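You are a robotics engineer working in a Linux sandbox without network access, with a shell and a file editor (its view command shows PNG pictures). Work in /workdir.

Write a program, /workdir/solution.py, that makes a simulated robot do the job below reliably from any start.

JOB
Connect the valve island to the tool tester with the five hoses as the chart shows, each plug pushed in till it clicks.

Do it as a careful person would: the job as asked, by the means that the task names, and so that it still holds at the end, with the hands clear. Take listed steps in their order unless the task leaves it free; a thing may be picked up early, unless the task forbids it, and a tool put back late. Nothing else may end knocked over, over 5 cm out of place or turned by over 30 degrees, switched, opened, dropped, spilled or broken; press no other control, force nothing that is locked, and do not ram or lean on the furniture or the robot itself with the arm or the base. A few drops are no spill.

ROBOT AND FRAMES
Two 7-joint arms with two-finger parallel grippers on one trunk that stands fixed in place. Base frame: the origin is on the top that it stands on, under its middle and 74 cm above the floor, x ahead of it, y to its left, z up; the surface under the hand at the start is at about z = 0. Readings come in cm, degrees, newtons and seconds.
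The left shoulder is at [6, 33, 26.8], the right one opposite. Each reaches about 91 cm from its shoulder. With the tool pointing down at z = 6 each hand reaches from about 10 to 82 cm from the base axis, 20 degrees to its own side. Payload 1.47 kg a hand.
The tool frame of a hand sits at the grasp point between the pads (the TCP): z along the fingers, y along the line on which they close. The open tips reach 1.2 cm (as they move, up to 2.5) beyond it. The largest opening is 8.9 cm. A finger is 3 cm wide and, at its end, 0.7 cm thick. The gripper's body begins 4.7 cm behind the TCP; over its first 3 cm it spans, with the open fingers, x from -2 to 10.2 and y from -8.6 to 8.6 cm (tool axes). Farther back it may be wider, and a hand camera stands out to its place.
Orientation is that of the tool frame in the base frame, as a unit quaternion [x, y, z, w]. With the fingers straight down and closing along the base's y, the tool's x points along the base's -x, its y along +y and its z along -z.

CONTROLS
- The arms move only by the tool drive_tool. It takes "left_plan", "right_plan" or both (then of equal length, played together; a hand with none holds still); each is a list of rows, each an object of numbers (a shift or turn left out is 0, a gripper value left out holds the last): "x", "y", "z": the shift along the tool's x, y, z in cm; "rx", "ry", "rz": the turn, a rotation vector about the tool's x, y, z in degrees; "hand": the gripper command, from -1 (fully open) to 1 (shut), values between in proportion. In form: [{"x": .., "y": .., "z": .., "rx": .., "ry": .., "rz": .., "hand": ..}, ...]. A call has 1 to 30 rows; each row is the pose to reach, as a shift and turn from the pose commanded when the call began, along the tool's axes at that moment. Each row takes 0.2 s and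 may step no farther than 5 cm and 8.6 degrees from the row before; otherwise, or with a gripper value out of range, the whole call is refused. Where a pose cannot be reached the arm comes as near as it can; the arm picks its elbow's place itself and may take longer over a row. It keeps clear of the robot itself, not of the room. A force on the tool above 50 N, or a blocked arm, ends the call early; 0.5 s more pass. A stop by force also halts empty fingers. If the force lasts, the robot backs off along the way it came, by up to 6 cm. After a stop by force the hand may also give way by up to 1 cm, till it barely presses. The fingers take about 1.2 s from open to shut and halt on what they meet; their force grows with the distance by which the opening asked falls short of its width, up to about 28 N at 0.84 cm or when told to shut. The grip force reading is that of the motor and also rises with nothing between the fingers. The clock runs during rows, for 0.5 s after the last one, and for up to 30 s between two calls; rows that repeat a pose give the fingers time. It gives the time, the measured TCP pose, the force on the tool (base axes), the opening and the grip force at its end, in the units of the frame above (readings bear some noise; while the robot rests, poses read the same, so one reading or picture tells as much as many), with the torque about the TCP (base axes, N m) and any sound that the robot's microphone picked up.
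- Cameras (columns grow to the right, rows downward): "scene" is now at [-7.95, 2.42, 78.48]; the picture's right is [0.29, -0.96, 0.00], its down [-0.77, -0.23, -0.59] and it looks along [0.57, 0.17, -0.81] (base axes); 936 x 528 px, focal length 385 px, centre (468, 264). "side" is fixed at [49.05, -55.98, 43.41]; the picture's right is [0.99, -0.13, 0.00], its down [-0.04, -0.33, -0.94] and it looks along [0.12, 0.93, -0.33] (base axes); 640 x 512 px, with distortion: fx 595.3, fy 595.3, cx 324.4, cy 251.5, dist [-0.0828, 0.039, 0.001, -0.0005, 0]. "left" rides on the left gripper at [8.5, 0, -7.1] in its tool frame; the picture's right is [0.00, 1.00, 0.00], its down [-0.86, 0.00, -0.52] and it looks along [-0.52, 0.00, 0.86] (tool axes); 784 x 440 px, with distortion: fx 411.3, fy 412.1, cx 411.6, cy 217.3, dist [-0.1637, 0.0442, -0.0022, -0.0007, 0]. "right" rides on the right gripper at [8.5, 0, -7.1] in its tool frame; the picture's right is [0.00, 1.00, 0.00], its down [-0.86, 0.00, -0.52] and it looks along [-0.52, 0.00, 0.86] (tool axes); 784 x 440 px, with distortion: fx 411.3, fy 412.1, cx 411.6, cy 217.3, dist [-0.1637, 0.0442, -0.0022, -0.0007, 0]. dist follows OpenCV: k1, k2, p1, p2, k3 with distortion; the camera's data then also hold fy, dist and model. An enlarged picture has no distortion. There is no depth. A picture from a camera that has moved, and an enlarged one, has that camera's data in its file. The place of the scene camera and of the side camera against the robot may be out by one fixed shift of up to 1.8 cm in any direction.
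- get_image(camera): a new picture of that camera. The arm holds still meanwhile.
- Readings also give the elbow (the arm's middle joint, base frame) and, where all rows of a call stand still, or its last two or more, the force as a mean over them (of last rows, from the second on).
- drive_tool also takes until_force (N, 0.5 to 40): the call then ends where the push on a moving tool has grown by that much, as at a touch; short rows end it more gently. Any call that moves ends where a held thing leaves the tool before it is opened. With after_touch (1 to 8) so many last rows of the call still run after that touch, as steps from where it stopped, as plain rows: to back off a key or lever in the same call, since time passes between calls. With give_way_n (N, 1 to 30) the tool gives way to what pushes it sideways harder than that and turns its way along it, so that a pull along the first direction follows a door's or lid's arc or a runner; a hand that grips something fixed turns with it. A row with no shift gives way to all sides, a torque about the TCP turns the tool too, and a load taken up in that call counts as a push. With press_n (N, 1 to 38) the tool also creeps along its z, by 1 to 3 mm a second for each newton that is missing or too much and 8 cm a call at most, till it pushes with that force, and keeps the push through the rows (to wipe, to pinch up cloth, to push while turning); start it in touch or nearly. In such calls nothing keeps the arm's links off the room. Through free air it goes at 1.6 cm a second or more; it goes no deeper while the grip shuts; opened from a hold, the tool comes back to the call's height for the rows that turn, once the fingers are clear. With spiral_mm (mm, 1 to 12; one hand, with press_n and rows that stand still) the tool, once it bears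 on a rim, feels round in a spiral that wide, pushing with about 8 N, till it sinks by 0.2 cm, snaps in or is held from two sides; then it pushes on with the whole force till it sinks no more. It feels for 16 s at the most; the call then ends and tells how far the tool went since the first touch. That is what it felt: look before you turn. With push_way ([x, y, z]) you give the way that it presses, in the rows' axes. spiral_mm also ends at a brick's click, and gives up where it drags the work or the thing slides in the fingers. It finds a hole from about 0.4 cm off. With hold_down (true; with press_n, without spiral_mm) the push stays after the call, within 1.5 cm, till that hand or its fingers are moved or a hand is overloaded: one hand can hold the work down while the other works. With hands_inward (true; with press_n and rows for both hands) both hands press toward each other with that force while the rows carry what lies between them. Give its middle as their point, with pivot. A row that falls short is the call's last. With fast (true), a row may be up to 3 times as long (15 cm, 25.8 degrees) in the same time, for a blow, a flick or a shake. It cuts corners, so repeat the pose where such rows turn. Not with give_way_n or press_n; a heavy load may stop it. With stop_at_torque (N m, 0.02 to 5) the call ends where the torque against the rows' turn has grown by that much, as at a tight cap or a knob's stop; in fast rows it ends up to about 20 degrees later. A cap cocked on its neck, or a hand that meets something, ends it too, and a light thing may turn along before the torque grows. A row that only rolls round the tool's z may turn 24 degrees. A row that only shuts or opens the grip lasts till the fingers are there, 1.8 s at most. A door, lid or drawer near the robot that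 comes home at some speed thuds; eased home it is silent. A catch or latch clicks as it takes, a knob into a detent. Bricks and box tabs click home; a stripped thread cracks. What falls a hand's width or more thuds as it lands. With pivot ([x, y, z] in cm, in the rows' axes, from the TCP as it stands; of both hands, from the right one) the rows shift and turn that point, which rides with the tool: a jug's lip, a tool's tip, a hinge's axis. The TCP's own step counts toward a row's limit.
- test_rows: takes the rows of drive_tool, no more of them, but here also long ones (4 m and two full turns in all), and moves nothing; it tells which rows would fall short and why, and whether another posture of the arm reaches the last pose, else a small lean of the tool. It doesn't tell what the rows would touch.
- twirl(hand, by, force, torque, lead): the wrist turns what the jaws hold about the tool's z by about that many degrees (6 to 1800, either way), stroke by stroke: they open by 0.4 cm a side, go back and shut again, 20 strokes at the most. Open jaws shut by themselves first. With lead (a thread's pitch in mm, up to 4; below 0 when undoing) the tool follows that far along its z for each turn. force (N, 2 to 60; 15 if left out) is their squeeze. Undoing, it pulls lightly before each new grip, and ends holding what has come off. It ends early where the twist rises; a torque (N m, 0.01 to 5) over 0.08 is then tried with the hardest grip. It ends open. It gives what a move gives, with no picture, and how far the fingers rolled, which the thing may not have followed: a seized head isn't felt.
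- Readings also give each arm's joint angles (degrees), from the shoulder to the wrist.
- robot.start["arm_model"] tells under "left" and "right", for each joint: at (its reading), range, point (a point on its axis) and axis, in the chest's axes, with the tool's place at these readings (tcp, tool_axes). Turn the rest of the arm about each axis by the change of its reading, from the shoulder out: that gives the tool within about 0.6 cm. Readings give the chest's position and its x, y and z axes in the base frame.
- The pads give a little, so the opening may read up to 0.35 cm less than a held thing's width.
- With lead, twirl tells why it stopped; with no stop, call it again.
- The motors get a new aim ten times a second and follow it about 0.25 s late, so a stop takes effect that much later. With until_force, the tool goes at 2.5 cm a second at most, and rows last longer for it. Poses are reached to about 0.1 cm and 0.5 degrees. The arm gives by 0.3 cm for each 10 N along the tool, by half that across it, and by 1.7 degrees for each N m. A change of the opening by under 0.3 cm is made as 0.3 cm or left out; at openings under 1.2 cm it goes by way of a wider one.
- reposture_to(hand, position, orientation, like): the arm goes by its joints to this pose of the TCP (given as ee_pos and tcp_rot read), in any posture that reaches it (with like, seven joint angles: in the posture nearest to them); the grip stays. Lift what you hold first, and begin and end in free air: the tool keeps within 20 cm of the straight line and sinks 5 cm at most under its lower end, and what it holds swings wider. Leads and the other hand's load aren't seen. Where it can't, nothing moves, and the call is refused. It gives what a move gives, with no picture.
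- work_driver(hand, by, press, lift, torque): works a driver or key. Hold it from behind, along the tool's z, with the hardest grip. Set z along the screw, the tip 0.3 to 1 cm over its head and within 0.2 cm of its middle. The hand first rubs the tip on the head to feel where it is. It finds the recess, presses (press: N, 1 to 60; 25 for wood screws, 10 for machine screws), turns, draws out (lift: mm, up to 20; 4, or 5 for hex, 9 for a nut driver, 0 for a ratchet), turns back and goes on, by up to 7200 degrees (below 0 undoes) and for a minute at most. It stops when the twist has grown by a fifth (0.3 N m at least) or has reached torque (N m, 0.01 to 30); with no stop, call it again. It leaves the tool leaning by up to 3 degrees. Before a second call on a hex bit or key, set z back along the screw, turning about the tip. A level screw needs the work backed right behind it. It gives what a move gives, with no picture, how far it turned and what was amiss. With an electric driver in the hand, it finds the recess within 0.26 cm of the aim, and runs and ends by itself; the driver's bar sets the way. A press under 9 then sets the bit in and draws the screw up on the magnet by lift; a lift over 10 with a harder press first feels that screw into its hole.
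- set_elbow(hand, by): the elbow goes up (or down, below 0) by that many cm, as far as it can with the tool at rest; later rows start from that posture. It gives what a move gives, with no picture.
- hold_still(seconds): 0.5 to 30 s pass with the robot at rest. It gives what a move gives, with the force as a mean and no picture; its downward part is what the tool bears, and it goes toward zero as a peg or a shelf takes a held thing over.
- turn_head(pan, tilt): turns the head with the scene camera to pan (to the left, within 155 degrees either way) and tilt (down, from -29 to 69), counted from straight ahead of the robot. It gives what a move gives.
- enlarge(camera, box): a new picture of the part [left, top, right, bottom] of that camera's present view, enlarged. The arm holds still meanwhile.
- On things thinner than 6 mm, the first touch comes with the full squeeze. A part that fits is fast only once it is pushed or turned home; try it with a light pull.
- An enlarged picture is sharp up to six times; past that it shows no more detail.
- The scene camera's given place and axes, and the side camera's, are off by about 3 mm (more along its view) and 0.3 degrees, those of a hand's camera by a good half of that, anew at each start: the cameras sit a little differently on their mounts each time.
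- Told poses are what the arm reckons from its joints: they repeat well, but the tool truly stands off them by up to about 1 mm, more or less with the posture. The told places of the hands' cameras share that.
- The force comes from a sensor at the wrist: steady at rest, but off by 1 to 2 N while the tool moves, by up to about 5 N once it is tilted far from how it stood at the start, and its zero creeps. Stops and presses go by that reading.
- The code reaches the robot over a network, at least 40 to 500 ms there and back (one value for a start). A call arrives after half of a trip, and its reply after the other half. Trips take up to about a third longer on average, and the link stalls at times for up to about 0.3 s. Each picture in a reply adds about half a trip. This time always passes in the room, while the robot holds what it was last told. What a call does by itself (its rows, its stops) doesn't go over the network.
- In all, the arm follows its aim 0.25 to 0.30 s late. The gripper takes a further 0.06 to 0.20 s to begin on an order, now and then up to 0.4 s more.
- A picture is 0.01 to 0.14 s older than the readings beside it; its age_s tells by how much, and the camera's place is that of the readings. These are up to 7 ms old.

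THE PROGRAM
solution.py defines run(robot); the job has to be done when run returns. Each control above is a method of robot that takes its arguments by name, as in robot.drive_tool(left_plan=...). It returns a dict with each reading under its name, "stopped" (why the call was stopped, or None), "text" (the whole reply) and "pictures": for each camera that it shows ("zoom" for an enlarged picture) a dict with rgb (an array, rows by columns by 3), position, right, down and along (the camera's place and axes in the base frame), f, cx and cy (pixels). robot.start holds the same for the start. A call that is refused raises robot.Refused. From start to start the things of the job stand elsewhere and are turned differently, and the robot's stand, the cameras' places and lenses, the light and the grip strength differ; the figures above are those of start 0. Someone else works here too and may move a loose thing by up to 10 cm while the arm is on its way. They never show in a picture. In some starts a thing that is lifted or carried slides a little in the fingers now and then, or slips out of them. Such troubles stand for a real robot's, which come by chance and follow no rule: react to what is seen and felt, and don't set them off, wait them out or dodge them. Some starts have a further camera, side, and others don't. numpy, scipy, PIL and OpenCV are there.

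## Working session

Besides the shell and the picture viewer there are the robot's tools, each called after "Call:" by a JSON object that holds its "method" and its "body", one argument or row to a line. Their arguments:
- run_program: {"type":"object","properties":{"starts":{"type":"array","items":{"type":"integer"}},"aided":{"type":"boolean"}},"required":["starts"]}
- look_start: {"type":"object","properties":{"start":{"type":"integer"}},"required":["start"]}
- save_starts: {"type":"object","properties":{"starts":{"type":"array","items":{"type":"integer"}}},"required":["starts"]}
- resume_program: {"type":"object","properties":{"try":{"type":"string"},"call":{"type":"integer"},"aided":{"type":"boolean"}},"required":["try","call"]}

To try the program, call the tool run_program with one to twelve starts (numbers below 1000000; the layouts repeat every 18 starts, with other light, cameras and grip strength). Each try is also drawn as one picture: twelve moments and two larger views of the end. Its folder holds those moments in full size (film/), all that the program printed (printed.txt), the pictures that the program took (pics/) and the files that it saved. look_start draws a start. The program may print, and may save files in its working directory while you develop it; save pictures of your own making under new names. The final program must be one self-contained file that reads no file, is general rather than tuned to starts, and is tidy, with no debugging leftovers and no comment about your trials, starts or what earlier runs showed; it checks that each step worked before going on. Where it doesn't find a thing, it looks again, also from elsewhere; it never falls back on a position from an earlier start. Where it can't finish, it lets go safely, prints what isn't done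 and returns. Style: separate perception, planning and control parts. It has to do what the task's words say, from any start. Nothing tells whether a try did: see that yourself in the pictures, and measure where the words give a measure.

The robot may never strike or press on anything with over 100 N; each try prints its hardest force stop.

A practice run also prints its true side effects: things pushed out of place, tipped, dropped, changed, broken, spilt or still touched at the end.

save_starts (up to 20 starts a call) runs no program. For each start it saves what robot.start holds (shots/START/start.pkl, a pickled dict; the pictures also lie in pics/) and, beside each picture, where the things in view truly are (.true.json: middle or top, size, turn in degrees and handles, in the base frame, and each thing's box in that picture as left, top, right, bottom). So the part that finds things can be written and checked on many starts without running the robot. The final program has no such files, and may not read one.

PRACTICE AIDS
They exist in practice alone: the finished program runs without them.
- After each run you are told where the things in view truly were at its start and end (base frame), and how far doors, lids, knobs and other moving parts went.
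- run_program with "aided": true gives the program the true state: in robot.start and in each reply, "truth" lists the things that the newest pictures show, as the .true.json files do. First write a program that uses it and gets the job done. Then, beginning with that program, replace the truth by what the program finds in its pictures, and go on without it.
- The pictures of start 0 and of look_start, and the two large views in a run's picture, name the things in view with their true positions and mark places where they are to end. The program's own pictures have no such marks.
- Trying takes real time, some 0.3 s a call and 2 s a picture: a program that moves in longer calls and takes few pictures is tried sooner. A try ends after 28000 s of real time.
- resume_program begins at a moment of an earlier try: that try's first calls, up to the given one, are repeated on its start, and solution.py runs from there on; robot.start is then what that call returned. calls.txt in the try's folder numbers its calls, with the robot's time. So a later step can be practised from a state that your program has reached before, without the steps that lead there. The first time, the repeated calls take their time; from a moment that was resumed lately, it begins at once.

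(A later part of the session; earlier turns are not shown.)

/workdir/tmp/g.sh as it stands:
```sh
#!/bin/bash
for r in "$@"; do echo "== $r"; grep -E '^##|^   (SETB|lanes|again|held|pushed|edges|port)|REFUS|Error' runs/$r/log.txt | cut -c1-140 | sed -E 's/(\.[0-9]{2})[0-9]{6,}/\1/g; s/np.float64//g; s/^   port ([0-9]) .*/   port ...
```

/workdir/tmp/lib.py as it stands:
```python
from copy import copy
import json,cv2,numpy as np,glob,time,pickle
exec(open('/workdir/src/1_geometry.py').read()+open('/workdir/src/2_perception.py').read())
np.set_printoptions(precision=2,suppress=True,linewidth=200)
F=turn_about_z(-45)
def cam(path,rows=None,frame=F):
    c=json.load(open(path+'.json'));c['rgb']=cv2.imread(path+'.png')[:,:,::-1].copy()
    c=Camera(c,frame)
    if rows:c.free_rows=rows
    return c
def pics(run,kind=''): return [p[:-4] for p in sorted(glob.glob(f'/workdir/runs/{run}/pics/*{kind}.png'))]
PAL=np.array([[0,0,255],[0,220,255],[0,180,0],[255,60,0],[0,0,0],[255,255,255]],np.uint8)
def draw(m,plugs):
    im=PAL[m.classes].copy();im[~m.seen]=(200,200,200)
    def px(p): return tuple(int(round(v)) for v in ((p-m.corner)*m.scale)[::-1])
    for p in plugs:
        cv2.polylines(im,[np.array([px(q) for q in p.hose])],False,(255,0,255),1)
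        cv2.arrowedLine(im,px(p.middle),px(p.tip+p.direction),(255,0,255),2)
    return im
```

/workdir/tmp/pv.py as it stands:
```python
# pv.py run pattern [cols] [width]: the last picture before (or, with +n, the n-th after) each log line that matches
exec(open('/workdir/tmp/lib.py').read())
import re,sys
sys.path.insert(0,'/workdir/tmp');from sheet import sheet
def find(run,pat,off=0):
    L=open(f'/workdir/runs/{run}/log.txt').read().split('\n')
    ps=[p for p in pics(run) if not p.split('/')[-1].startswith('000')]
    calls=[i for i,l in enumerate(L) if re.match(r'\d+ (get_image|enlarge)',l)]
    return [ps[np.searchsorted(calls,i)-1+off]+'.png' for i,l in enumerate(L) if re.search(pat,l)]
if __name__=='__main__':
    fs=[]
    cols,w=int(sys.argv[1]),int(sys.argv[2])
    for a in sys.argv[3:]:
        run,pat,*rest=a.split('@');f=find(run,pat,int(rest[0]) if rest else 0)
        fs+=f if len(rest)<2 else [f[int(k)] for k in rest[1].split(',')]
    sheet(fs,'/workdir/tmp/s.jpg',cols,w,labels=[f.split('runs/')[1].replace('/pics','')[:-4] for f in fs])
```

```bash
cd /workdir && sed -n '452,490p' runs/016_start12/log.txt | cut -c1-210; echo ...; sed -n '730,820p' runs/016_start12/log.txt | cut -c1-210 | grep -v "enlarge\|travel"; python3 tmp/pv.py 2 700 '016_start12@## gaps@0@0,2,4,6'
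```

```text
318 406.1 nudge<grip<connect p [ 8.75 80.77  6.02] h0 F [ 0.1  -0.74  0.02] w 2.28 q 
319 407.5 follow<rise<inspect p [ 8.82 80.79 17.96] h0 F [-0.21 -0.07  0.1 ] w 2.28 q [30, 56, -75, 79, 46, 83, -86]
320 408.4 travel<inspect<g p [ 7.73 80.7  20.04] h-0 F [-0.07 -0.21  0.1 ] w 2.28 q [30, 55, -78, 80, 49, 86, -90]
321 enlarge zoom<inspect<g<settle
322 409.7 travel<inspect<g p [ 4.84 75.75 20.66] h-0 F [-0.21 -0.07  0.3 ] w 2.28 q [44, 52, -90, 101, 58, 84, -101]
323 enlarge zoom<inspect<g<settle
## gaps [0.45]
## reseat 9 0.4500000000000002
324 411.3 travel<reseat<g p [10.8  80.71 16.09] h-0 F [-0.71  0.14  0.1 ] w 2.28 q [30, 60, -75, 76, 50, 85, -85]
325 412.6 follow<reseat<g p [ 9.86 80.83  9.28] h0 F [-0.35 -0.07  0.3 ] w 2.28 q [31, 65, -72, 83, 54, 77, -87]
326 414.8 nudge<reseat<g p [ 9.52 80.8   6.32] h0 F [-0.35 -0.21  0.2 ] w 2.28 q 
327 416.2 nudge<grip<reseat p [ 9.54 80.72  6.3 ] h0 F [-0.2  -1.71  0.52] w 1.39 q 
328 417.4 nudge<push_home<g p [ 9.51 80.67  6.33] h-0 F [7.99 0.07 0.2 ] w 1.39 q 
329 418.4 nudge<push_home<g p [ 9.51 80.65  6.35] h-1 F [10.47  0.    0.2 ] w 1.39 q 
330 419.4 nudge<push_home<g p [ 9.44 80.67  6.36] h-1 F [13.58 -0.57  0.3 ] w 1.39 q 
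331 420.4 nudge<unload<push_home p [ 9.46 80.72  6.33] h-0 F [ 5.23 -3.68  1.2 ] w 1.39 q 
332 421.2 nudge<unload<push_home p [ 9.46 80.71  6.32] h-0 F [ 2.05 -2.19  0.2 ] w 1.39 q 
   pushed False 0.06 [-0.64 -0.01  0.03]
333 422.4 nudge<grip<reseat p [ 9.29 80.81  6.36] h-0 F [ 0.42 -0.73  0.28] w 2.33 q 
   aim [-0.46 -0.01 -0.23]
334 423.6 follow<rise<survey p [ 9.38 80.72 13.99] h-0 F [-0.28 -0.    0.1 ] w 2.33 q [31, 61, -75, 81, 51, 81, -88]
335 425.8 travel<survey<handle_next p [22.78 46.4  41.56] h0 F [0.14 0.   0.  ] w 2.33 q [100, 43, -120, 95, 47, 101, -58]
336 get_image look<survey<handle_next<advance
   plugs yellow [([17.11, 44.43], -115, 105, 1.2)]
   plugs green [([18.27, 50.73], 92, 103, 0.0), ([15.87, 5.37], -96, 104, 0.0)]
   plugs blue [([24.15, 38.96], 94, 93, 0.0)]
## shift [7. 1.] 0
## take yellow [21.22 53.98] r13.1 h66 o1.7 roll0
337 428.5 travel<look_again<g p [21.18 54.01 12.51] h66 F [-0.21 -0.21  0.2 ] w 2.33 q [84, 57, -89, 118, 60, 75, -8]
338 get_image look<look_again<g<take
   again [-0.02 -0.2 ] dh -0.8
339 430.2 follow<take<g p [21.24 53.75 10.02] h65 F [-0.28 -0.28  0.1 ] w 1.73 q [84, 58, -86, 119, 63, 72, -9]
340 431.4 follow<touch_down<take p [21.16 53.89  4.06] h65 F [-0.42 -0.14  0.2 ] w 1.73 q [80, 61, -78, 120, 69, 66, -12]
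341 433.7 nudge<touch_down<take p [21.18 53.77  2.52] h65 F [-0.49 -0.35  0.7 ] w 1.73 q  stopped in row 9 (left hand): the force on the tool changed by as much as was asked; the commanded pose now lies on the 
342 434.5 nudge<touch_down<take p [21.21 53.76  2.64] h65 F [-0.21 -0.21  0.2 ] w 1.73 q 
343 435.9 nudge<close_on<take p [21.21 53.76  2.64] h65 F [-0.2  -0.16  0.09] w 0.53 q 
344 437.5 follow<shift_by<g p [28.23 54.83  7.47] h65 F [-0.78  0.78 -0.1 ] w 0.53 q [74, 62, -77, 104, 65, 72, -3]
345 439.9 nudge<lay_down<shift_by p [28.19 54.87  3.04] h65 F [-1.13  0.57  0.  ] w 0.53 q 
346 440.9 nudge<grip<lay_down p [28.25 54.77  3.03] h65 F [-0.57  0.21  0.04] w 1.73 q 
...
## gaps [-0.15, -0.15, -0.1, -0.05, -0.15]
523 643.8 follow<rise<inspect p [ 7.81 50.59 20.2 ] h0 F [-0.11 -0.68 -0.15] w 2.33 q [115, 40, -119, 136, 32, 72, -68]
## gaps [0.0, 0.0, -0.05, -0.05, 0.4]
## reseat 9 0.3999999999999999
529 650.5 follow<reseat<g p [ 9.85 80.65  9.22] h-0 F [-0.35 -0.35  0.4 ] w 2.33 q [31, 63, -71, 83, 52, 76, -87]
530 652.7 nudge<reseat<g p [ 9.39 80.64  6.16] h-0 F [-0.21 -0.64  0.  ] w 2.33 q 
531 654.0 nudge<grip<reseat p [ 9.4  80.66  6.17] h-0 F [-0.02 -0.02 -0.1 ] w 1.44 q 
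532 655.3 nudge<push_home<g p [ 9.38 80.64  6.2 ] h-1 F [7.42 1.63 0.  ] w 1.44 q 
533 656.3 nudge<push_home<g p [ 9.33 80.62  6.21] h-1 F [10.39  0.92 -0.2 ] w 1.44 q 
534 657.3 nudge<push_home<g p [ 9.28 80.62  6.22] h-1 F [13.01  0.57  0.3 ] w 1.44 q 
535 658.3 nudge<unload<push_home p [ 9.28 80.66  6.2 ] h-1 F [ 5.66  0.71 -0.2 ] w 1.39 q 
536 659.1 nudge<unload<push_home p [ 9.29 80.68  6.18] h-0 F [ 2.26 -1.13 -0.2 ] w 1.39 q 
537 659.9 nudge<unload<push_home p [ 9.3  80.7   6.18] h-0 F [ 2.12 -1.41 -0.1 ] w 1.39 q 
538 660.7 nudge<unload<push_home p [ 9.31 80.72  6.17] h-0 F [-0.14 -2.97 -0.1 ] w 1.39 q 
   pushed False 0.08 [-0.77  0.08 -0.05]
539 661.7 nudge<grip<reseat p [ 9.36 80.71  6.26] h0 F [-0.28 -1.29 -0.71] w 2.33 q 
   SETBACK a plug won't go home
540 662.5 nudge<grip<let_go p [ 9.36 80.7   6.25] h0 F [-0.27 -0.54 -0.22] w 2.33 q 
541 664.1 follow<rise<let_go p [ 9.33 80.7  20.01] h0 F [-0.07 -0.49 -0.4 ] w 2.33 q [29, 56, -76, 76, 46, 87, -85]
542 664.9 follow<rise<inspect p [ 9.33 80.7  20.02] h0 F [-0.23 -0.49 -0.19] w 2.33 q [29, 56, -76, 76, 46, 87, -85]
## gaps [-0.1, -0.1, -0.05, -0.05, -0.1]
545 668.5 follow<rise<inspect p [ 7.82 50.54 20.2 ] h0 F [-0.08 -0.49 -0.18] w 2.33 q [115, 40, -119, 136, 32, 72, -67]
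## gaps [0.0, 0.0, -0.05, -0.05, 0.45]
## reseat 9 0.4500000000000002
551 675.1 follow<reseat<g p [ 9.86 80.69  9.26] h0 F [ 0.   -0.57  0.1 ] w 2.33 q [31, 63, -71, 83, 52, 76, -87]
552 677.3 nudge<reseat<g p [ 9.48 80.59  6.24] h0 F [-0.28 -0.57  0.1 ] w 2.33 q 
553 678.7 nudge<grip<reseat p [ 9.45 80.67  6.21] h-0 F [-0.25  0.83 -0.05] w 1.44 q 
554 679.9 nudge<push_home<g p [ 9.43 80.65  6.24] h-1 F [6.93 2.69 0.  ] w 1.44 q 
555 680.9 nudge<push_home<g p [ 9.4  80.64  6.26] h-1 F [9.12 2.9  0.1 ] w 1.44 q 
556 681.9 nudge<push_home<g p [ 9.31 80.62  6.27] h-1 F [12.73  3.54  0.1 ] w 1.44 q 
557 682.9 nudge<unload<push_home p [ 9.34 80.67  6.24] h-0 F [ 4.45 -0.21  0.1 ] w 1.44 q 
558 683.8 nudge<unload<push_home p [ 9.35 80.7   6.23] h-0 F [ 2.4  -0.71  0.  ] w 1.39 q 
559 685.3 nudge<unload<push_home p [ 9.36 80.69  6.24] h-0 F [ 0.92  0.78 -2.2 ] w 1.39 q 
   pushed False 0.10 [-0.72  0.05 -0.  ]
560 687.5 nudge<grip<reseat p [ 9.37 80.67  6.32] h-0 F [-0.01 -0.34 -1.32] w 2.33 q 
   SETBACK a plug won't go home
561 688.3 nudge<grip<let_go p [ 9.38 80.68  6.34] h-0 F [-0.21 -0.54 -0.04] w 2.33 q 
562 689.9 follow<rise<let_go p [ 9.26 80.64 20.01] h-0 F [-0.28 -0.71  0.  ] w 2.33 q [29, 56, -76, 76, 46, 87, -86]
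563 690.7 follow<rise<inspect p [ 9.26 80.65 19.97] h-0 F [-0.34 -0.62  0.04] w 2.33 q [29, 56, -76, 76, 46, 87, -86]
## gaps [-0.1, -0.1, -0.05, -0.05, -0.1]
566 694.3 follow<rise<inspect p [ 7.84 50.49 20.16] h-0 F [-0.35 -0.35 -0.04] w 2.33 q [115, 40, -119, 136, 32, 72, -68]
## gaps [0.0, 0.0, -0.1, -0.1, 0.4]
## reseat 9 0.3999999999999999
572 701.2 follow<reseat<g p [ 9.7  80.61  9.24] h-0 F [-0.35 -0.35 -0.2 ] w 2.33 q [31, 63, -71, 83, 52, 76, -88]
573 703.4 nudge<reseat<g p [ 9.3  80.6   6.17] h-0 F [-0.14 -0.42 -0.3 ] w 2.33 q 
574 704.8 nudge<grip<reseat p [ 9.32 80.7   6.17] h0 F [-0.59  1.02 -0.07] w 1.44 q 
575 706.0 nudge<push_home<g p [ 9.31 80.66  6.2 ] h-0 F [5.02 3.46 0.  ] w 1.44 q 
576 707.0 nudge<push_home<g p [ 9.25 80.62  6.21] h-1 F [ 8.84  5.16 -0.1 ] w 1.44 q 
577 707.8 nudge<push_home<g p [ 9.23 80.62  6.21] h-1 F [ 9.55  3.75 -0.2 ] w 1.44 q 
578 708.8 nudge<push_home<g p [ 9.2  80.63  6.25] h-1 F [12.73  2.55  0.1 ] w 1.44 q 
579 709.8 nudge<push_home<g p [ 9.15 80.62  6.26] h-1 F [15.2  2.9  0. ] w 1.44 q 
580 710.8 nudge<push_home<g p [ 9.06 80.62  6.26] h-1 F [18.03  3.04  0.8 ] w 1.39 q 
581 711.8 nudge<push_home<g p [ 8.66 80.66  6.25] h-1 F [16.83  1.7   1.4 ] w 1.39 q  heard: snap
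582 712.8 nudge<unload<push_home p [ 8.69 80.7   6.22] h-0 F [ 6.43 -2.05  1.9 ] w 1.39 q 
583 713.6 nudge<unload<push_home p [ 8.71 80.68  6.2 ] h-0 F [2.47 0.21 0.1 ] w 1.39 q 
584 714.4 nudge<unload<push_home p [ 8.72 80.67  6.2 ] h-0 F [1.63 1.77 0.  ] w 1.39 q 
585 715.2 nudge<holds_fast<push_home p [ 8.73 80.7   6.18] h0 F [-3.54 -1.98  0.  ] w 1.39 q 
586 716.8 nudge<holds_fast<push_home p [ 8.73 80.68  6.19] h0 F [-0.35  0.92 -2.3 ] w 1.39 q 
   pushed True 0.62 [-1.35  0.03 -0.04]
587 718.6 nudge<grip<reseat p [ 8.72 80.7   6.24] h0 F [-0.33 -0.44 -0.66] w 2.33 q 
588 719.4 nudge<grip<let_go p [ 8.73 80.72  6.28] h0 F [-0.54 -0.42  0.01] w 2.33 q 
589 721.0 follow<rise<let_go p [ 8.75 80.72 20.01] h0 F [-0.35 -0.49  0.  ] w 2.33 q [30, 56, -77, 77, 46, 86, -86]
```

View /workdir/tmp/s.jpg

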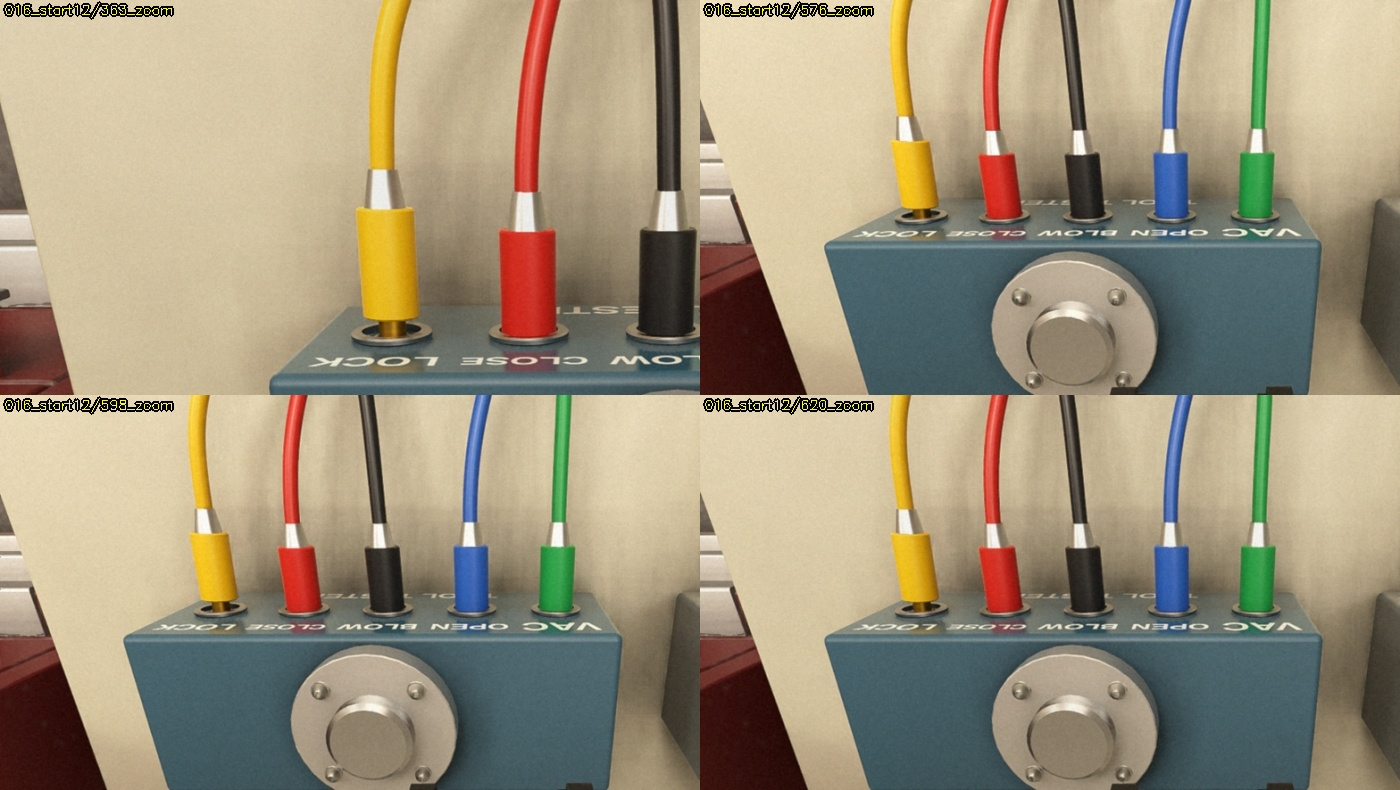

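```bash
cd /workdir && for r in runs/015_* runs/016_*; do echo "$r $(grep '## mount' $r/log.txt) | $(grep '   fine' $r/log.txt | sed 's/   fine//' | tr -s ' ' | tr '\n' ' ') | $(grep '   aim' $r/log.txt | sed -n '3p;$p' | sed 's/   aim//' | tr '\n' ' ') | pushes $(grep -c '   pushed' $r/log.txt) first-fail $(grep -c '   pushed False' $r/log.txt)"; done | cut -c1-260
```

```text
runs/015_start1  |  [ 6.54 66.56 4.11 6.62 80.95 4.11]  [ 6.78 43.64 4.23 6.73 57.94 4.23]  |  [-0.02 -0.2   0.11]  [-0.14 -0.27 -0.05]  | pushes 24 first-fail 14
runs/015_start11  |  [ 7.25 66.32 4.28 7.17 80.62 4.28]  [ 7.3 43.31 4.35 7.26 57.57 4.35]  |  [-0.32  0.05 -0.15]  [-0.44  0.   -0.16]  | pushes 10 first-fail 0
runs/015_start13  |  [ 6.43 66.29 4.12 6.43 80.68 4.12]  [ 6.54 43.32 4.16 6.57 57.68 4.16]  |  [ 0.    0.04 -0.03]  [0.02 0.01 0.05]  | pushes 13 first-fail 3
runs/015_start18  |  [ 7.07 66.4 4.36 7.02 80.57 4.36]  [ 6.96 43.32 4.3 6.97 57.63 4.3 ]  |  [-0.23  0.03 -0.11]  [-0.28 -0.01 -0.12]  | pushes 12 first-fail 2
runs/015_start2  |  [ 6.71 61.33 4.18 6.76 75.65 4.18]  [ 6.66 38.29 4.11 6.68 52.69 4.11]  |  | pushes 0 first-fail 0
runs/015_start26  |  [ 6.39 66.16 4. 6.45 80.62 4. ]  [ 6.43 43.19 4.06 6.5 57.56 4.06]  |  | pushes 0 first-fail 0
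runs/015_start3  |  [ 6.94 66.25 4.3 6.99 80.58 4.3 ]  [ 6.88 43.21 4.28 7.1 57.58 4.28]  |  [-0.2   0.08 -0.11]  [-0.28  0.07 -0.03]  | pushes 10 first-fail 0
runs/015_start5  |  [ 6.49 66.48 4.19 6.57 80.78 4.19]  [ 6.49 43.44 4.17 6.58 57.79 4.17]  |  [-0.   -0.08  0.09]  [ 0.03 -0.13  0.07]  | pushes 10 first-fail 0
runs/016_start1 ## mount [ 0.12  0.24 -0.14] |  [ 6.69 66.33 4.19 6.79 80.7 4.19]  [ 6.91 43.38 4.26 6.85 57.73 4.26]  |  [-0.12 -0.01  0.04]  [-0.13 -0.03 -0.01]  | pushes 10 first-fail 0
runs/016_start10 ## mount [ 0.17  0.19 -0.39] |  [ 6.79 66.28 4.33 6.87 80.65 4.33]  [ 6.8 43.27 4.28 6.83 57.67 4.28]  |  [-0.18  0.01 -0.04]  [-0.22  0.01 -0.07]  | pushes 10 first-fail 0
runs/016_start12 ## mount [-0.1   0.   -0.38] |  [ 6.73 66.4 4.43 6.73 80.74 4.43]  [ 6.95 43.44 4.53 6.86 57.69 4.53]  |  [-0.4  -0.05 -0.18]  [-0.48 -0.1  -0.29]  | pushes 16 first-fail 6
runs/016_start2 ## mount [ 0.02  0.   -0.1 ] |  [ 6.75 61.31 4.26 6.77 75.64 4.26]  [ 6.77 38.3 4.22 6.76 52.67 4.22]  |  | pushes 0 first-fail 0
runs/016_start26 ## mount [ 0.21 -0.02 -0.38] |  [ 6.77 66.19 4.26 6.85 80.64 4.26]  [ 6.75 43.19 4.23 6.79 57.64 4.23]  |  [-0.18  0.02 -0.01]  [-0.16  0.   -0.02]  | pushes 10 first-fail 0
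runs/016_start6 ## mount [ 0.17  0.09 -0.03] |  [ 6.8 66.31 4.23 6.88 80.65 4.23]  [ 6.8 43.28 4.2 6.89 57.66 4.2 ]  |  [-0.18  0.02 -0.08]  [-0.24  0.01 -0.13]  | pushes 10 first-fail 0
runs/016_start7 ## mount [-0.07  0.02  0.07] |  [ 6.78 71.41 4.32 6.98 85.69 4.32]  [ 6.79 48.41 4.3 6.92 62.75 4.3 ]  |  [-0.27 -0.03 -0.11]  [-0.21 -0.09 -0.09]  | pushes 10 first-fail 0
runs/016_start9 ## mount [ 0.05  0.03 -0.26] |  [ 6.81 66.4 4.35 6.87 80.66 4.35]  [ 6.84 43.39 4.3 6.88 57.73 4.3 ]  |  [-0.19 -0.02 -0.06]  [-0.28 -0.03 -0.12]  | pushes 10 first-fail 0
```

```bash
cd /workdir && tmp/g.sh 016_start1 | sed -n '1,200p' | cut -c1-170; cat tmp/sv.py
```

```text
== 016_start1
 
 ## mount [0.12 0.24 -0.14]
    edges ((35.11), (92.10))
    lanes {'yellow': 10.4, 'green': 14.7, 'blue': 19.0, 'black': 23.3, 'red': 27.6}
 ## take green [13.33 36.11] r10.6 h96 o1.7 roll0 ag [-0.27 -0.22] dh 0.4
 ## take blue [22.56 40.04] r10.7 h79 o1.7 roll0 ag [-0.21 -0.16] dh -0.5
 ## take black [25.5 48.71] r10.6 h96 o1.7 roll0 ag [-0.18 -0.21] dh -0.1
 ## take red [28.9 44.74] r10.7 h90 o1.7 roll0 ag [-0.12 -0.18] dh -1.0
 ## shift [8.17 -2.] 0
 ## take yellow [11.75 61.2] r22.7 h78 o1.7 roll11 ag [-0.29 -0.12] dh -0.5
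 ## take yellow [15.11 42.47] r11.5 h73 o1.7 roll0 ag [-0.14 -0.19] dh 0.6
port7 ## take black [22.57 38.6] r3.5 h-88 o2.5 roll0 ag [-0.17 0.01] dh 0.0 ht -3.48 ht -3.52 pu True 0.96 [-1.39 0.01 0.08]
 ## shift [-4. 4.] 0
 ## take black [25.15 44.77] r10.7 h103 o1.7 roll0 ag [-0.14 -0.18] dh 0.5
port4 ## take black [20.6 41.08] r3.5 h74 o2.5 roll0 ag [-0.21 -0.17] dh 1.0 ht -3.62 ht -3.64 pu True 1.06 [-1.37 -0.02 -0.04]
 ## shift [3. 0.] 0
 ## take yellow [15.63 29.53] r13.1 h102 o1.7 roll0 ag [-0.28 -0.24] dh 0.7
port9 ## take yellow [17.23 38.94] r3.5 h-84 o2.5 roll0 ag [-0.22 -0.05] dh -1.0 ht -3.48 ht -3.50 pu True 1.04 [-1.38 -0. 0.05]
 ## shift [6. 3.] 0
 ## take yellow [19.93 52.4] r11.4 h79 o1.7 roll0 ag [-0. -0.2] dh 0.5
port3 ## take yellow [25.05 47.67] r3.5 h79 o2.5 roll0 ag [-0.17 -0.1] dh 0.0 ht -3.64 ht -3.64 pu True 1.02 [-1.33 -0. -0.05]
 ## take green [16.87 11.41] r10.7 h80 o1.7 roll0
 281 REFUSED reposture_to travel<look_again<g it found no way there; nothing moved ag [-0.14 -0.16] dh 0.0
port5 ## take green [17.78 38.62] r3.5 h-97 o2.5 roll0 ag [-0.1 0.18] dh 0.0 ht -3.72 ht -3.70 pu True 1.02 [-1.26 -0.01 -0.01]
 ## shift [0.55 6.98] 0
 ## take green [26.2 46.19] r17.9 h85 o1.7 roll0 ag [-0.16 -0.19] dh -2.9
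 ## shift [-5. 0.] 0
 ## take green [30.24 46.54] r12.2 h73 o1.7 roll0 ag [-0.16 -0.12] dh 0.1
 ## shift [-6. 1.] 0
 ## take green [30.54 46.3] r12.3 h77 o1.7 roll0 ag [-0.15 -0.17] dh -0.7
 ## shift [-4. 0.] 0
 ## take green [30.11 46.85] r12.3 h71 o1.7 roll0 ag [-0.11 -0.14] dh -0.2
 ## shift [-4. 0.] 0
 ## take green [30.16 46.36] r12.2 h71 o1.7 roll0 ag [-0.21 -0.13] dh -0.7
 ## shift [-4. 0.] 0
 ## take green [29.97 46.42] r13.1 h74 o1.7 roll0 ag [-0.17 -0.12] dh 0.2
 ## shift [-3. 1.] 0
 ## take green [29.79 46.07] r13.0 h76 o1.7 roll0 ag [-0.12 -0.15] dh -0.1
 ## shift [-4. 0.] 0
 ## take green [30.17 46.57] r13.0 h75 o1.7 roll0 ag [-0.15 -0.11] dh 0.4
 ## shift [-4. 0.] 0
 ## take green [30.47 46.26] r12.2 h74 o1.7 roll0 ag [-0.19 -0.15] dh -0.2
 ## shift [-4. 0.] 0
 ## take green [29.75 45.78] r13.0 h78 o1.7 roll0 ag [-0.17 -0.19] dh -0.1
 ## shift [-4. 0.] 0
 ## take green [29.43 45.84] r13.9 h79 o1.7 roll0 ag [-0.19 -0.16] dh 0.3
 ## shift [-4. 0.] 0
 ## take green [28.84 45.42] r13.9 h79 o1.7 roll0 ag [-0.15 -0.14] dh 0.3
port1 ## take green [25.75 34.97] r3.5 h79 o2.0 roll0 ag [-0.17 -0.27] dh 0.0 ht -3.58 ht -3.60 pu True 1.17 [-1.45 -0.05 -0.15]
 ## shift [-0.27 -6.99] 0
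 ## take red [29.06 25.94] r16.2 h88 o1.7 roll0 ag [-0.14 -0.19] dh 1.5
port8 ## take red [30.16 31.62] r3.5 h-100 o2.5 roll0
    SETBACK the red hose doesn't lie as it did
port8 ## take red [30.16 31.62] r3.5 h-100 o2.5 roll0
    SETBACK the red hose doesn't lie as it did
port6 ## take blue [29.78 40.07] r3.5 h-107 o2.5 roll0 ag [-0.12 0.04] dh 0.0 ht -3.50 ht -3.46 pu True 1.15 [-1.18 0.03 0.13]
port0 ## take blue [27.66 37.06] r3.5 h87 o2.5 roll0 ag [-0.14 -0.1] dh 0.0 ht -3.50 ht -3.52 pu True 1.10 [-1.41 -0.03 -0.01]
port8 ## take red [30.16 31.67] r3.5 h-100 o2.5 roll0 ag [-0.14 -0.09] dh -1.0 ht -3.70 ht -3.70 pu True 0.97 [-1.15 0.05 0.07]
port2 ## take red [28.1 44.29] r3.5 h89 o2.5 roll0 ag [-0.17 -0.2] dh 0.0 ht -3.60 ht -3.54 pu True 1.08 [-1.33 -0.04 -0.07]
 ## gaps [0.0, 0.05, 0.05, 0.1, 0.1]
 ## gaps [0.15, 0.15, 0.15, 0.1, 0.1]

# sheet of survey pictures of a run: sv.py run [from] [to] [cols] [width]
import sys
exec(open('/workdir/tmp/lib.py').read())
sys.path.insert(0,'/workdir/tmp');from sheet import sheet
fs=[p+'.png' for p in pics(sys.argv[1],'left') if json.load(open(p+'.json'))['position'][2]>47 and int(p[-9:-5].strip('/'))>20]
print(len(fs))
a=[int(v) for v in sys.argv[2:]]+[0,99,3,520][len(sys.argv)-2:]
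fs=fs[a[0]:a[1]]
sheet([cv2.imread(f)[:330] for f in fs],'/workdir/tmp/s.jpg',a[2],a[3],labels=[f[-12:-9] for f in fs])
```

```bash
cd /workdir && python3 tmp/sv.py 016_start1 12 30 3 600
```

```text
34
```

View /workdir/tmp/s.jpg

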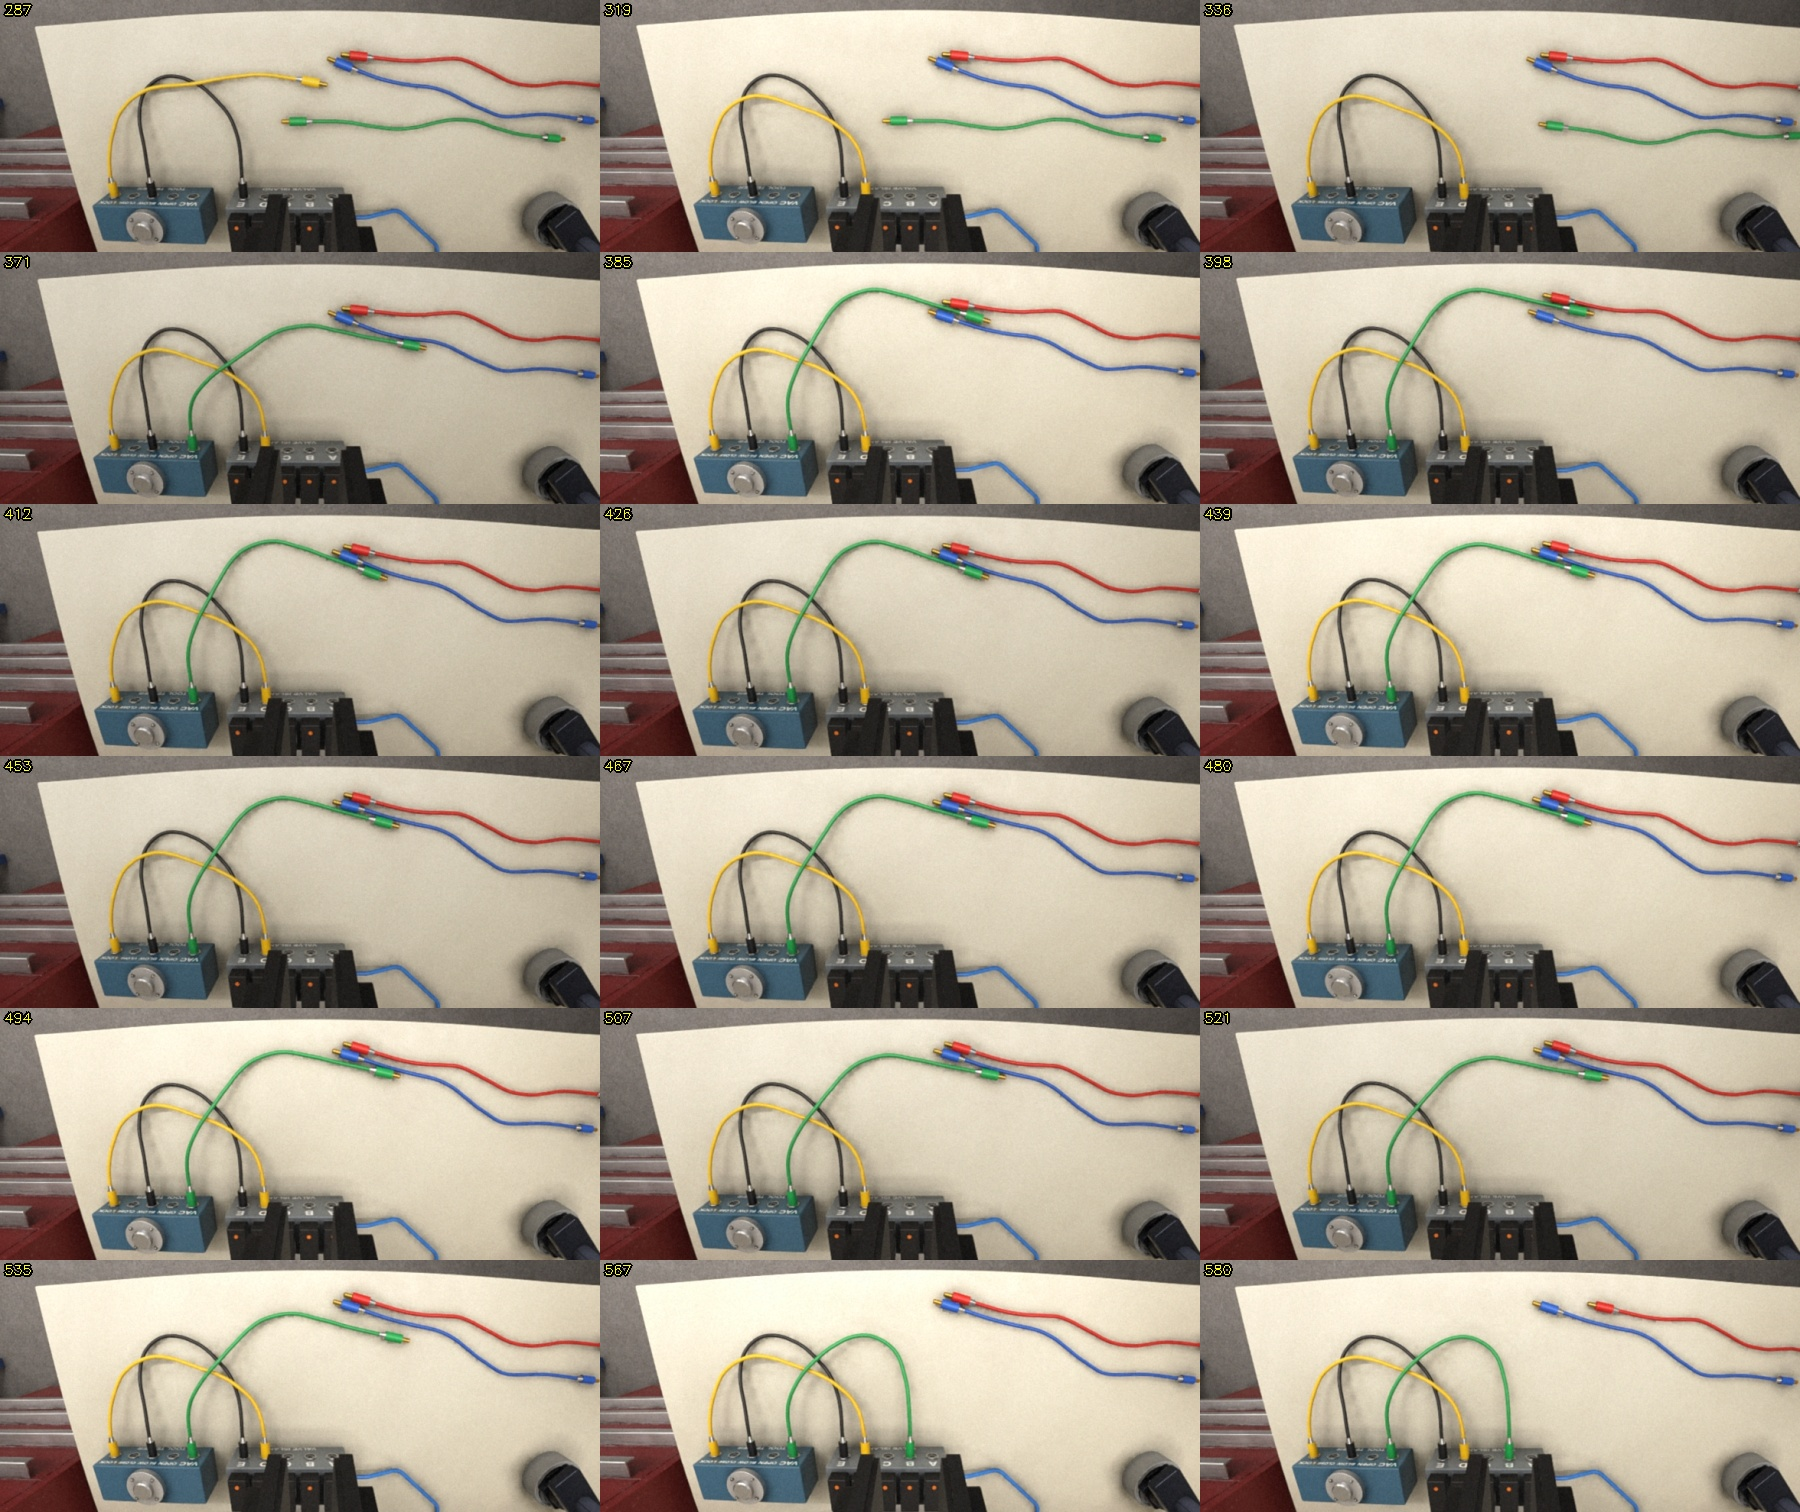

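```bash
cd /workdir && grep -n "draw_aside\|raise_elbow\|SETBACK\|REFUSED\|## take\|rise<" runs/016_start2/log.txt | sed -n '4,60p' | cut -c1-230
```

```text
48:32 45.5 follow<draw_aside<stage_one p [14.62 15.    7.54] h90 F [-0.28 -0.   -0.5 ] w 0.55 q [161, 43, -94, 146, 56, 55, 69]
49:33 46.8 raise_elbow<draw_aside<stage_one<handle_next p [14.62 15.05  7.54] h90 F [-0.    0.42 -0.2 ] w 0.55 q  left hand out of reach, approached as far as the arm can: row 1
50:34 48.8 follow<draw_aside<stage_one p [16.51 -3.06  6.44] h90 F [ 0.57  0.71 -0.2 ] w 0.55 q [144, 29, -60, 126, 36, 44, 104]
51:35 50.8 nudge<lay_down<draw_aside p [16.48 -3.07  3.02] h90 F [ 0.35  0.07 -0.1 ] w 0.55 q 
53:37 53.4 follow<rise<survey p [16.48 -2.99 14.02] h90 F [ 0.42 -0.28 -0.5 ] w 1.64 q [156, 21, -74, 124, 25, 52, 111]
61:## take blue [11.08 30.91] r10.7 h94 o1.7 roll0
70:47 71.2 follow<draw_aside<stage_one p [10.21 15.06  7.48] h90 F [ 0.49  0.64 -0.7 ] w 0.55 q [172, 54, -100, 153, 64, 63, 66]
71:48 72.2 raise_elbow<draw_aside<stage_one<handle_next p [10.22 15.03  7.51] h90 F [0.57 0.14 0.2 ] w 0.55 q  left hand out of reach, approached as far as the arm can: row 1
72:49 75.0 follow<draw_aside<stage_one p [12.96 -0.56  6.5 ] h90 F [0.07 0.21 0.2 ] w 0.55 q [165, 85, -95, 130, 83, 91, 80] left hand out of reach, approached as far as the arm can: row 7 (row 7: the arm would meet the robot's bo
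73:   SETBACK a move fell short
76:52 78.9 follow<rise<let_go p [13.08 -0.55  6.92] h90 F [-0.14  0.42  0.2 ] w 2.38 q [165, 88, -96, 130, 83, 93, 80] left hand out of reach, approached as far as the arm can: row 2 (row 2: the arm would meet the robot's body; sh
77:   SETBACK a move fell short
78:53 85.7 travel<rise<let_go p [12.98 -0.53 25.04] h90 F [0.21 0.21 0.  ] w 2.38 q [-31, 17, 123, 122, -15, 68, 144]
86:## take blue [12.96 13.3 ] r26.7 h77 o1.7 roll0
87:56 REFUSED reposture_to travel<look_again<g it found no way there; nothing moved
96:64 106.1 follow<draw_aside<stage_one p [10.3  10.68  7.46] h90 F [ 0.42  0.28 -0.3 ] w 0.47 q [168, 84, -99, 147, 79, 90, 65]
97:65 107.4 raise_elbow<draw_aside<stage_one<handle_next p [10.3  10.65  7.43] h90 F [0.64 0.35 0.1 ] w 0.47 q 
98:66 108.4 follow<draw_aside<stage_one p [13.49 10.69  6.52] h90 F [0.64 0.21 0.2 ] w 0.47 q [164, 59, -92, 143, 68, 67, 69]
99:67 110.4 nudge<lay_down<draw_aside p [13.51 10.68  2.97] h90 F [0.21 0.07 0.5 ] w 0.47 q 
101:69 113.0 follow<rise<survey p [13.49 10.71 13.99] h90 F [0.28 0.28 0.  ] w 1.68 q [168, 58, -106, 140, 58, 75, 73]
109:## take yellow [24.92 33.21] r10.6 h92 o1.7 roll0
118:79 130.3 follow<draw_aside<stage_one p [18.9  14.98  7.46] h90 F [0.28 0.57 0.  ] w 0.55 q [148, 32, -84, 139, 46, 47, 74]
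119:80 132.1 raise_elbow<draw_aside<stage_one<handle_next p [18.93 14.98  7.48] h90 F [0.42 0.14 0.  ] w 0.55 q  left hand out of reach, approached as far as the arm can: row 1
120:81 134.1 follow<draw_aside<stage_one p [19.56 -3.    6.53] h90 F [0.14 1.13 0.6 ] w 0.55 q [114, 21, -32, 122, 17, 40, 115]
121:82 136.1 nudge<lay_down<draw_aside p [19.57 -3.03  3.05] h90 F [0.64 0.49 0.6 ] w 0.55 q 
123:84 138.7 follow<rise<survey p [19.56 -3.01 11.95] h90 F [0.57 0.85 0.9 ] w 1.64 q [117, 14, -35, 120, 12, 47, 119] left hand out of reach, approached as far as the arm can: row 4 (row 4: the arm would meet the other arm; short
124:   SETBACK a move fell short
125:85 REFUSED reposture_to travel<rise<survey it found no way there; nothing moved
127:   SETBACK a move fell short
129:88 141.7 follow<rise<let_go p [19.58 -3.02 11.92] h90 F [0.85 0.57 0.5 ] w 2.38 q [117, 15, -35, 120, 12, 47, 119] left hand out of reach, approached as far as the arm can: row 1 (row 1: the arm would meet the other arm; short
130:   SETBACK a move fell short
131:89 144.5 travel<rise<let_go p [19.54 -3.1  25.06] h90 F [0.78 1.06 0.6 ] w 2.38 q [23, 7, 62, 108, -7, 67, 133]
139:## take red [32.59 42.81] r10.6 h94 o1.7 roll0
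148:99 164.3 follow<draw_aside<stage_one p [27.52 15.03  7.52] h90 F [0.64 0.35 0.3 ] w 0.55 q [130, 59, -82, 119, 65, 69, 62]
149:100 165.8 raise_elbow<draw_aside<stage_one<handle_next p [27.65 15.05  7.57] h90 F [0.85 0.28 0.5 ] w 0.55 q 
150:101 167.6 follow<draw_aside<stage_one p [25.66 -0.93  6.42] h90 F [ 0.85  0.42 -0.4 ] w 0.55 q [114, 30, -40, 112, 27, 46, 104]
151:102 169.6 nudge<lay_down<draw_aside p [25.63 -0.93  3.87] h90 F [0.21 0.78 0.  ] w 0.55 q  stopped in row 4 (left hand): the force on the tool changed by as much as was asked; the commanded pose now lies on the row's line, as 
153:104 172.4 follow<rise<survey p [25.65 -0.93 11.58] h90 F [0.28 0.28 0.8 ] w 1.64 q [116, 25, -42, 111, 21, 52, 107] left hand out of reach, approached as far as the arm can: row 4 (row 4: the arm would meet the other arm; shor
154:   SETBACK a move fell short
155:105 REFUSED reposture_to travel<rise<survey it found no way there; nothing moved
157:   SETBACK a move fell short
159:108 175.2 follow<rise<let_go p [25.67 -0.93 11.58] h90 F [0.21 0.07 1.  ] w 2.38 q [116, 25, -42, 111, 21, 52, 107] left hand out of reach, approached as far as the arm can: row 1 (row 1: the arm would meet the other arm; shor
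160:   SETBACK a move fell short
161:109 REFUSED reposture_to travel<rise<let_go it found no way there; nothing moved
163:   SETBACK a move fell short
164:111 176.9 follow<rise<survey p [25.67 -0.93 11.58] h90 F [0.07 0.35 0.9 ] w 2.38 q [116, 25, -42, 111, 21, 52, 107] left hand out of reach, approached as far as the arm can: row 1 (row 1: the arm would meet the other arm; shor
165:   SETBACK a move fell short
166:112 REFUSED reposture_to travel<rise<survey it found no way there; nothing moved
168:   SETBACK a move fell short
170:115 179.5 follow<rise<let_go p [25.67 -0.93 11.58] h90 F [-0.14  0.14  0.6 ] w 2.38 q [116, 25, -42, 111, 21, 52, 107] left hand out of reach, approached as far as the arm can: row 1 (row 1: the arm would meet the other arm; s
171:   SETBACK a move fell short
172:116 REFUSED reposture_to travel<rise<let_go it found no way there; nothing moved
174:   SETBACK a move fell short
175:118 181.2 follow<rise<survey p [25.67 -0.93 11.58] h90 F [-0.21  0.07  0.9 ] w 2.38 q [116, 25, -42, 111, 21, 52, 107] left hand out of reach, approached as far as the arm can: row 1 (row 1: the arm would meet the other arm; s
176:   SETBACK a move fell short
177:119 REFUSED reposture_to travel<rise<survey it found no way there; nothing moved
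179:   SETBACK a move fell short
```

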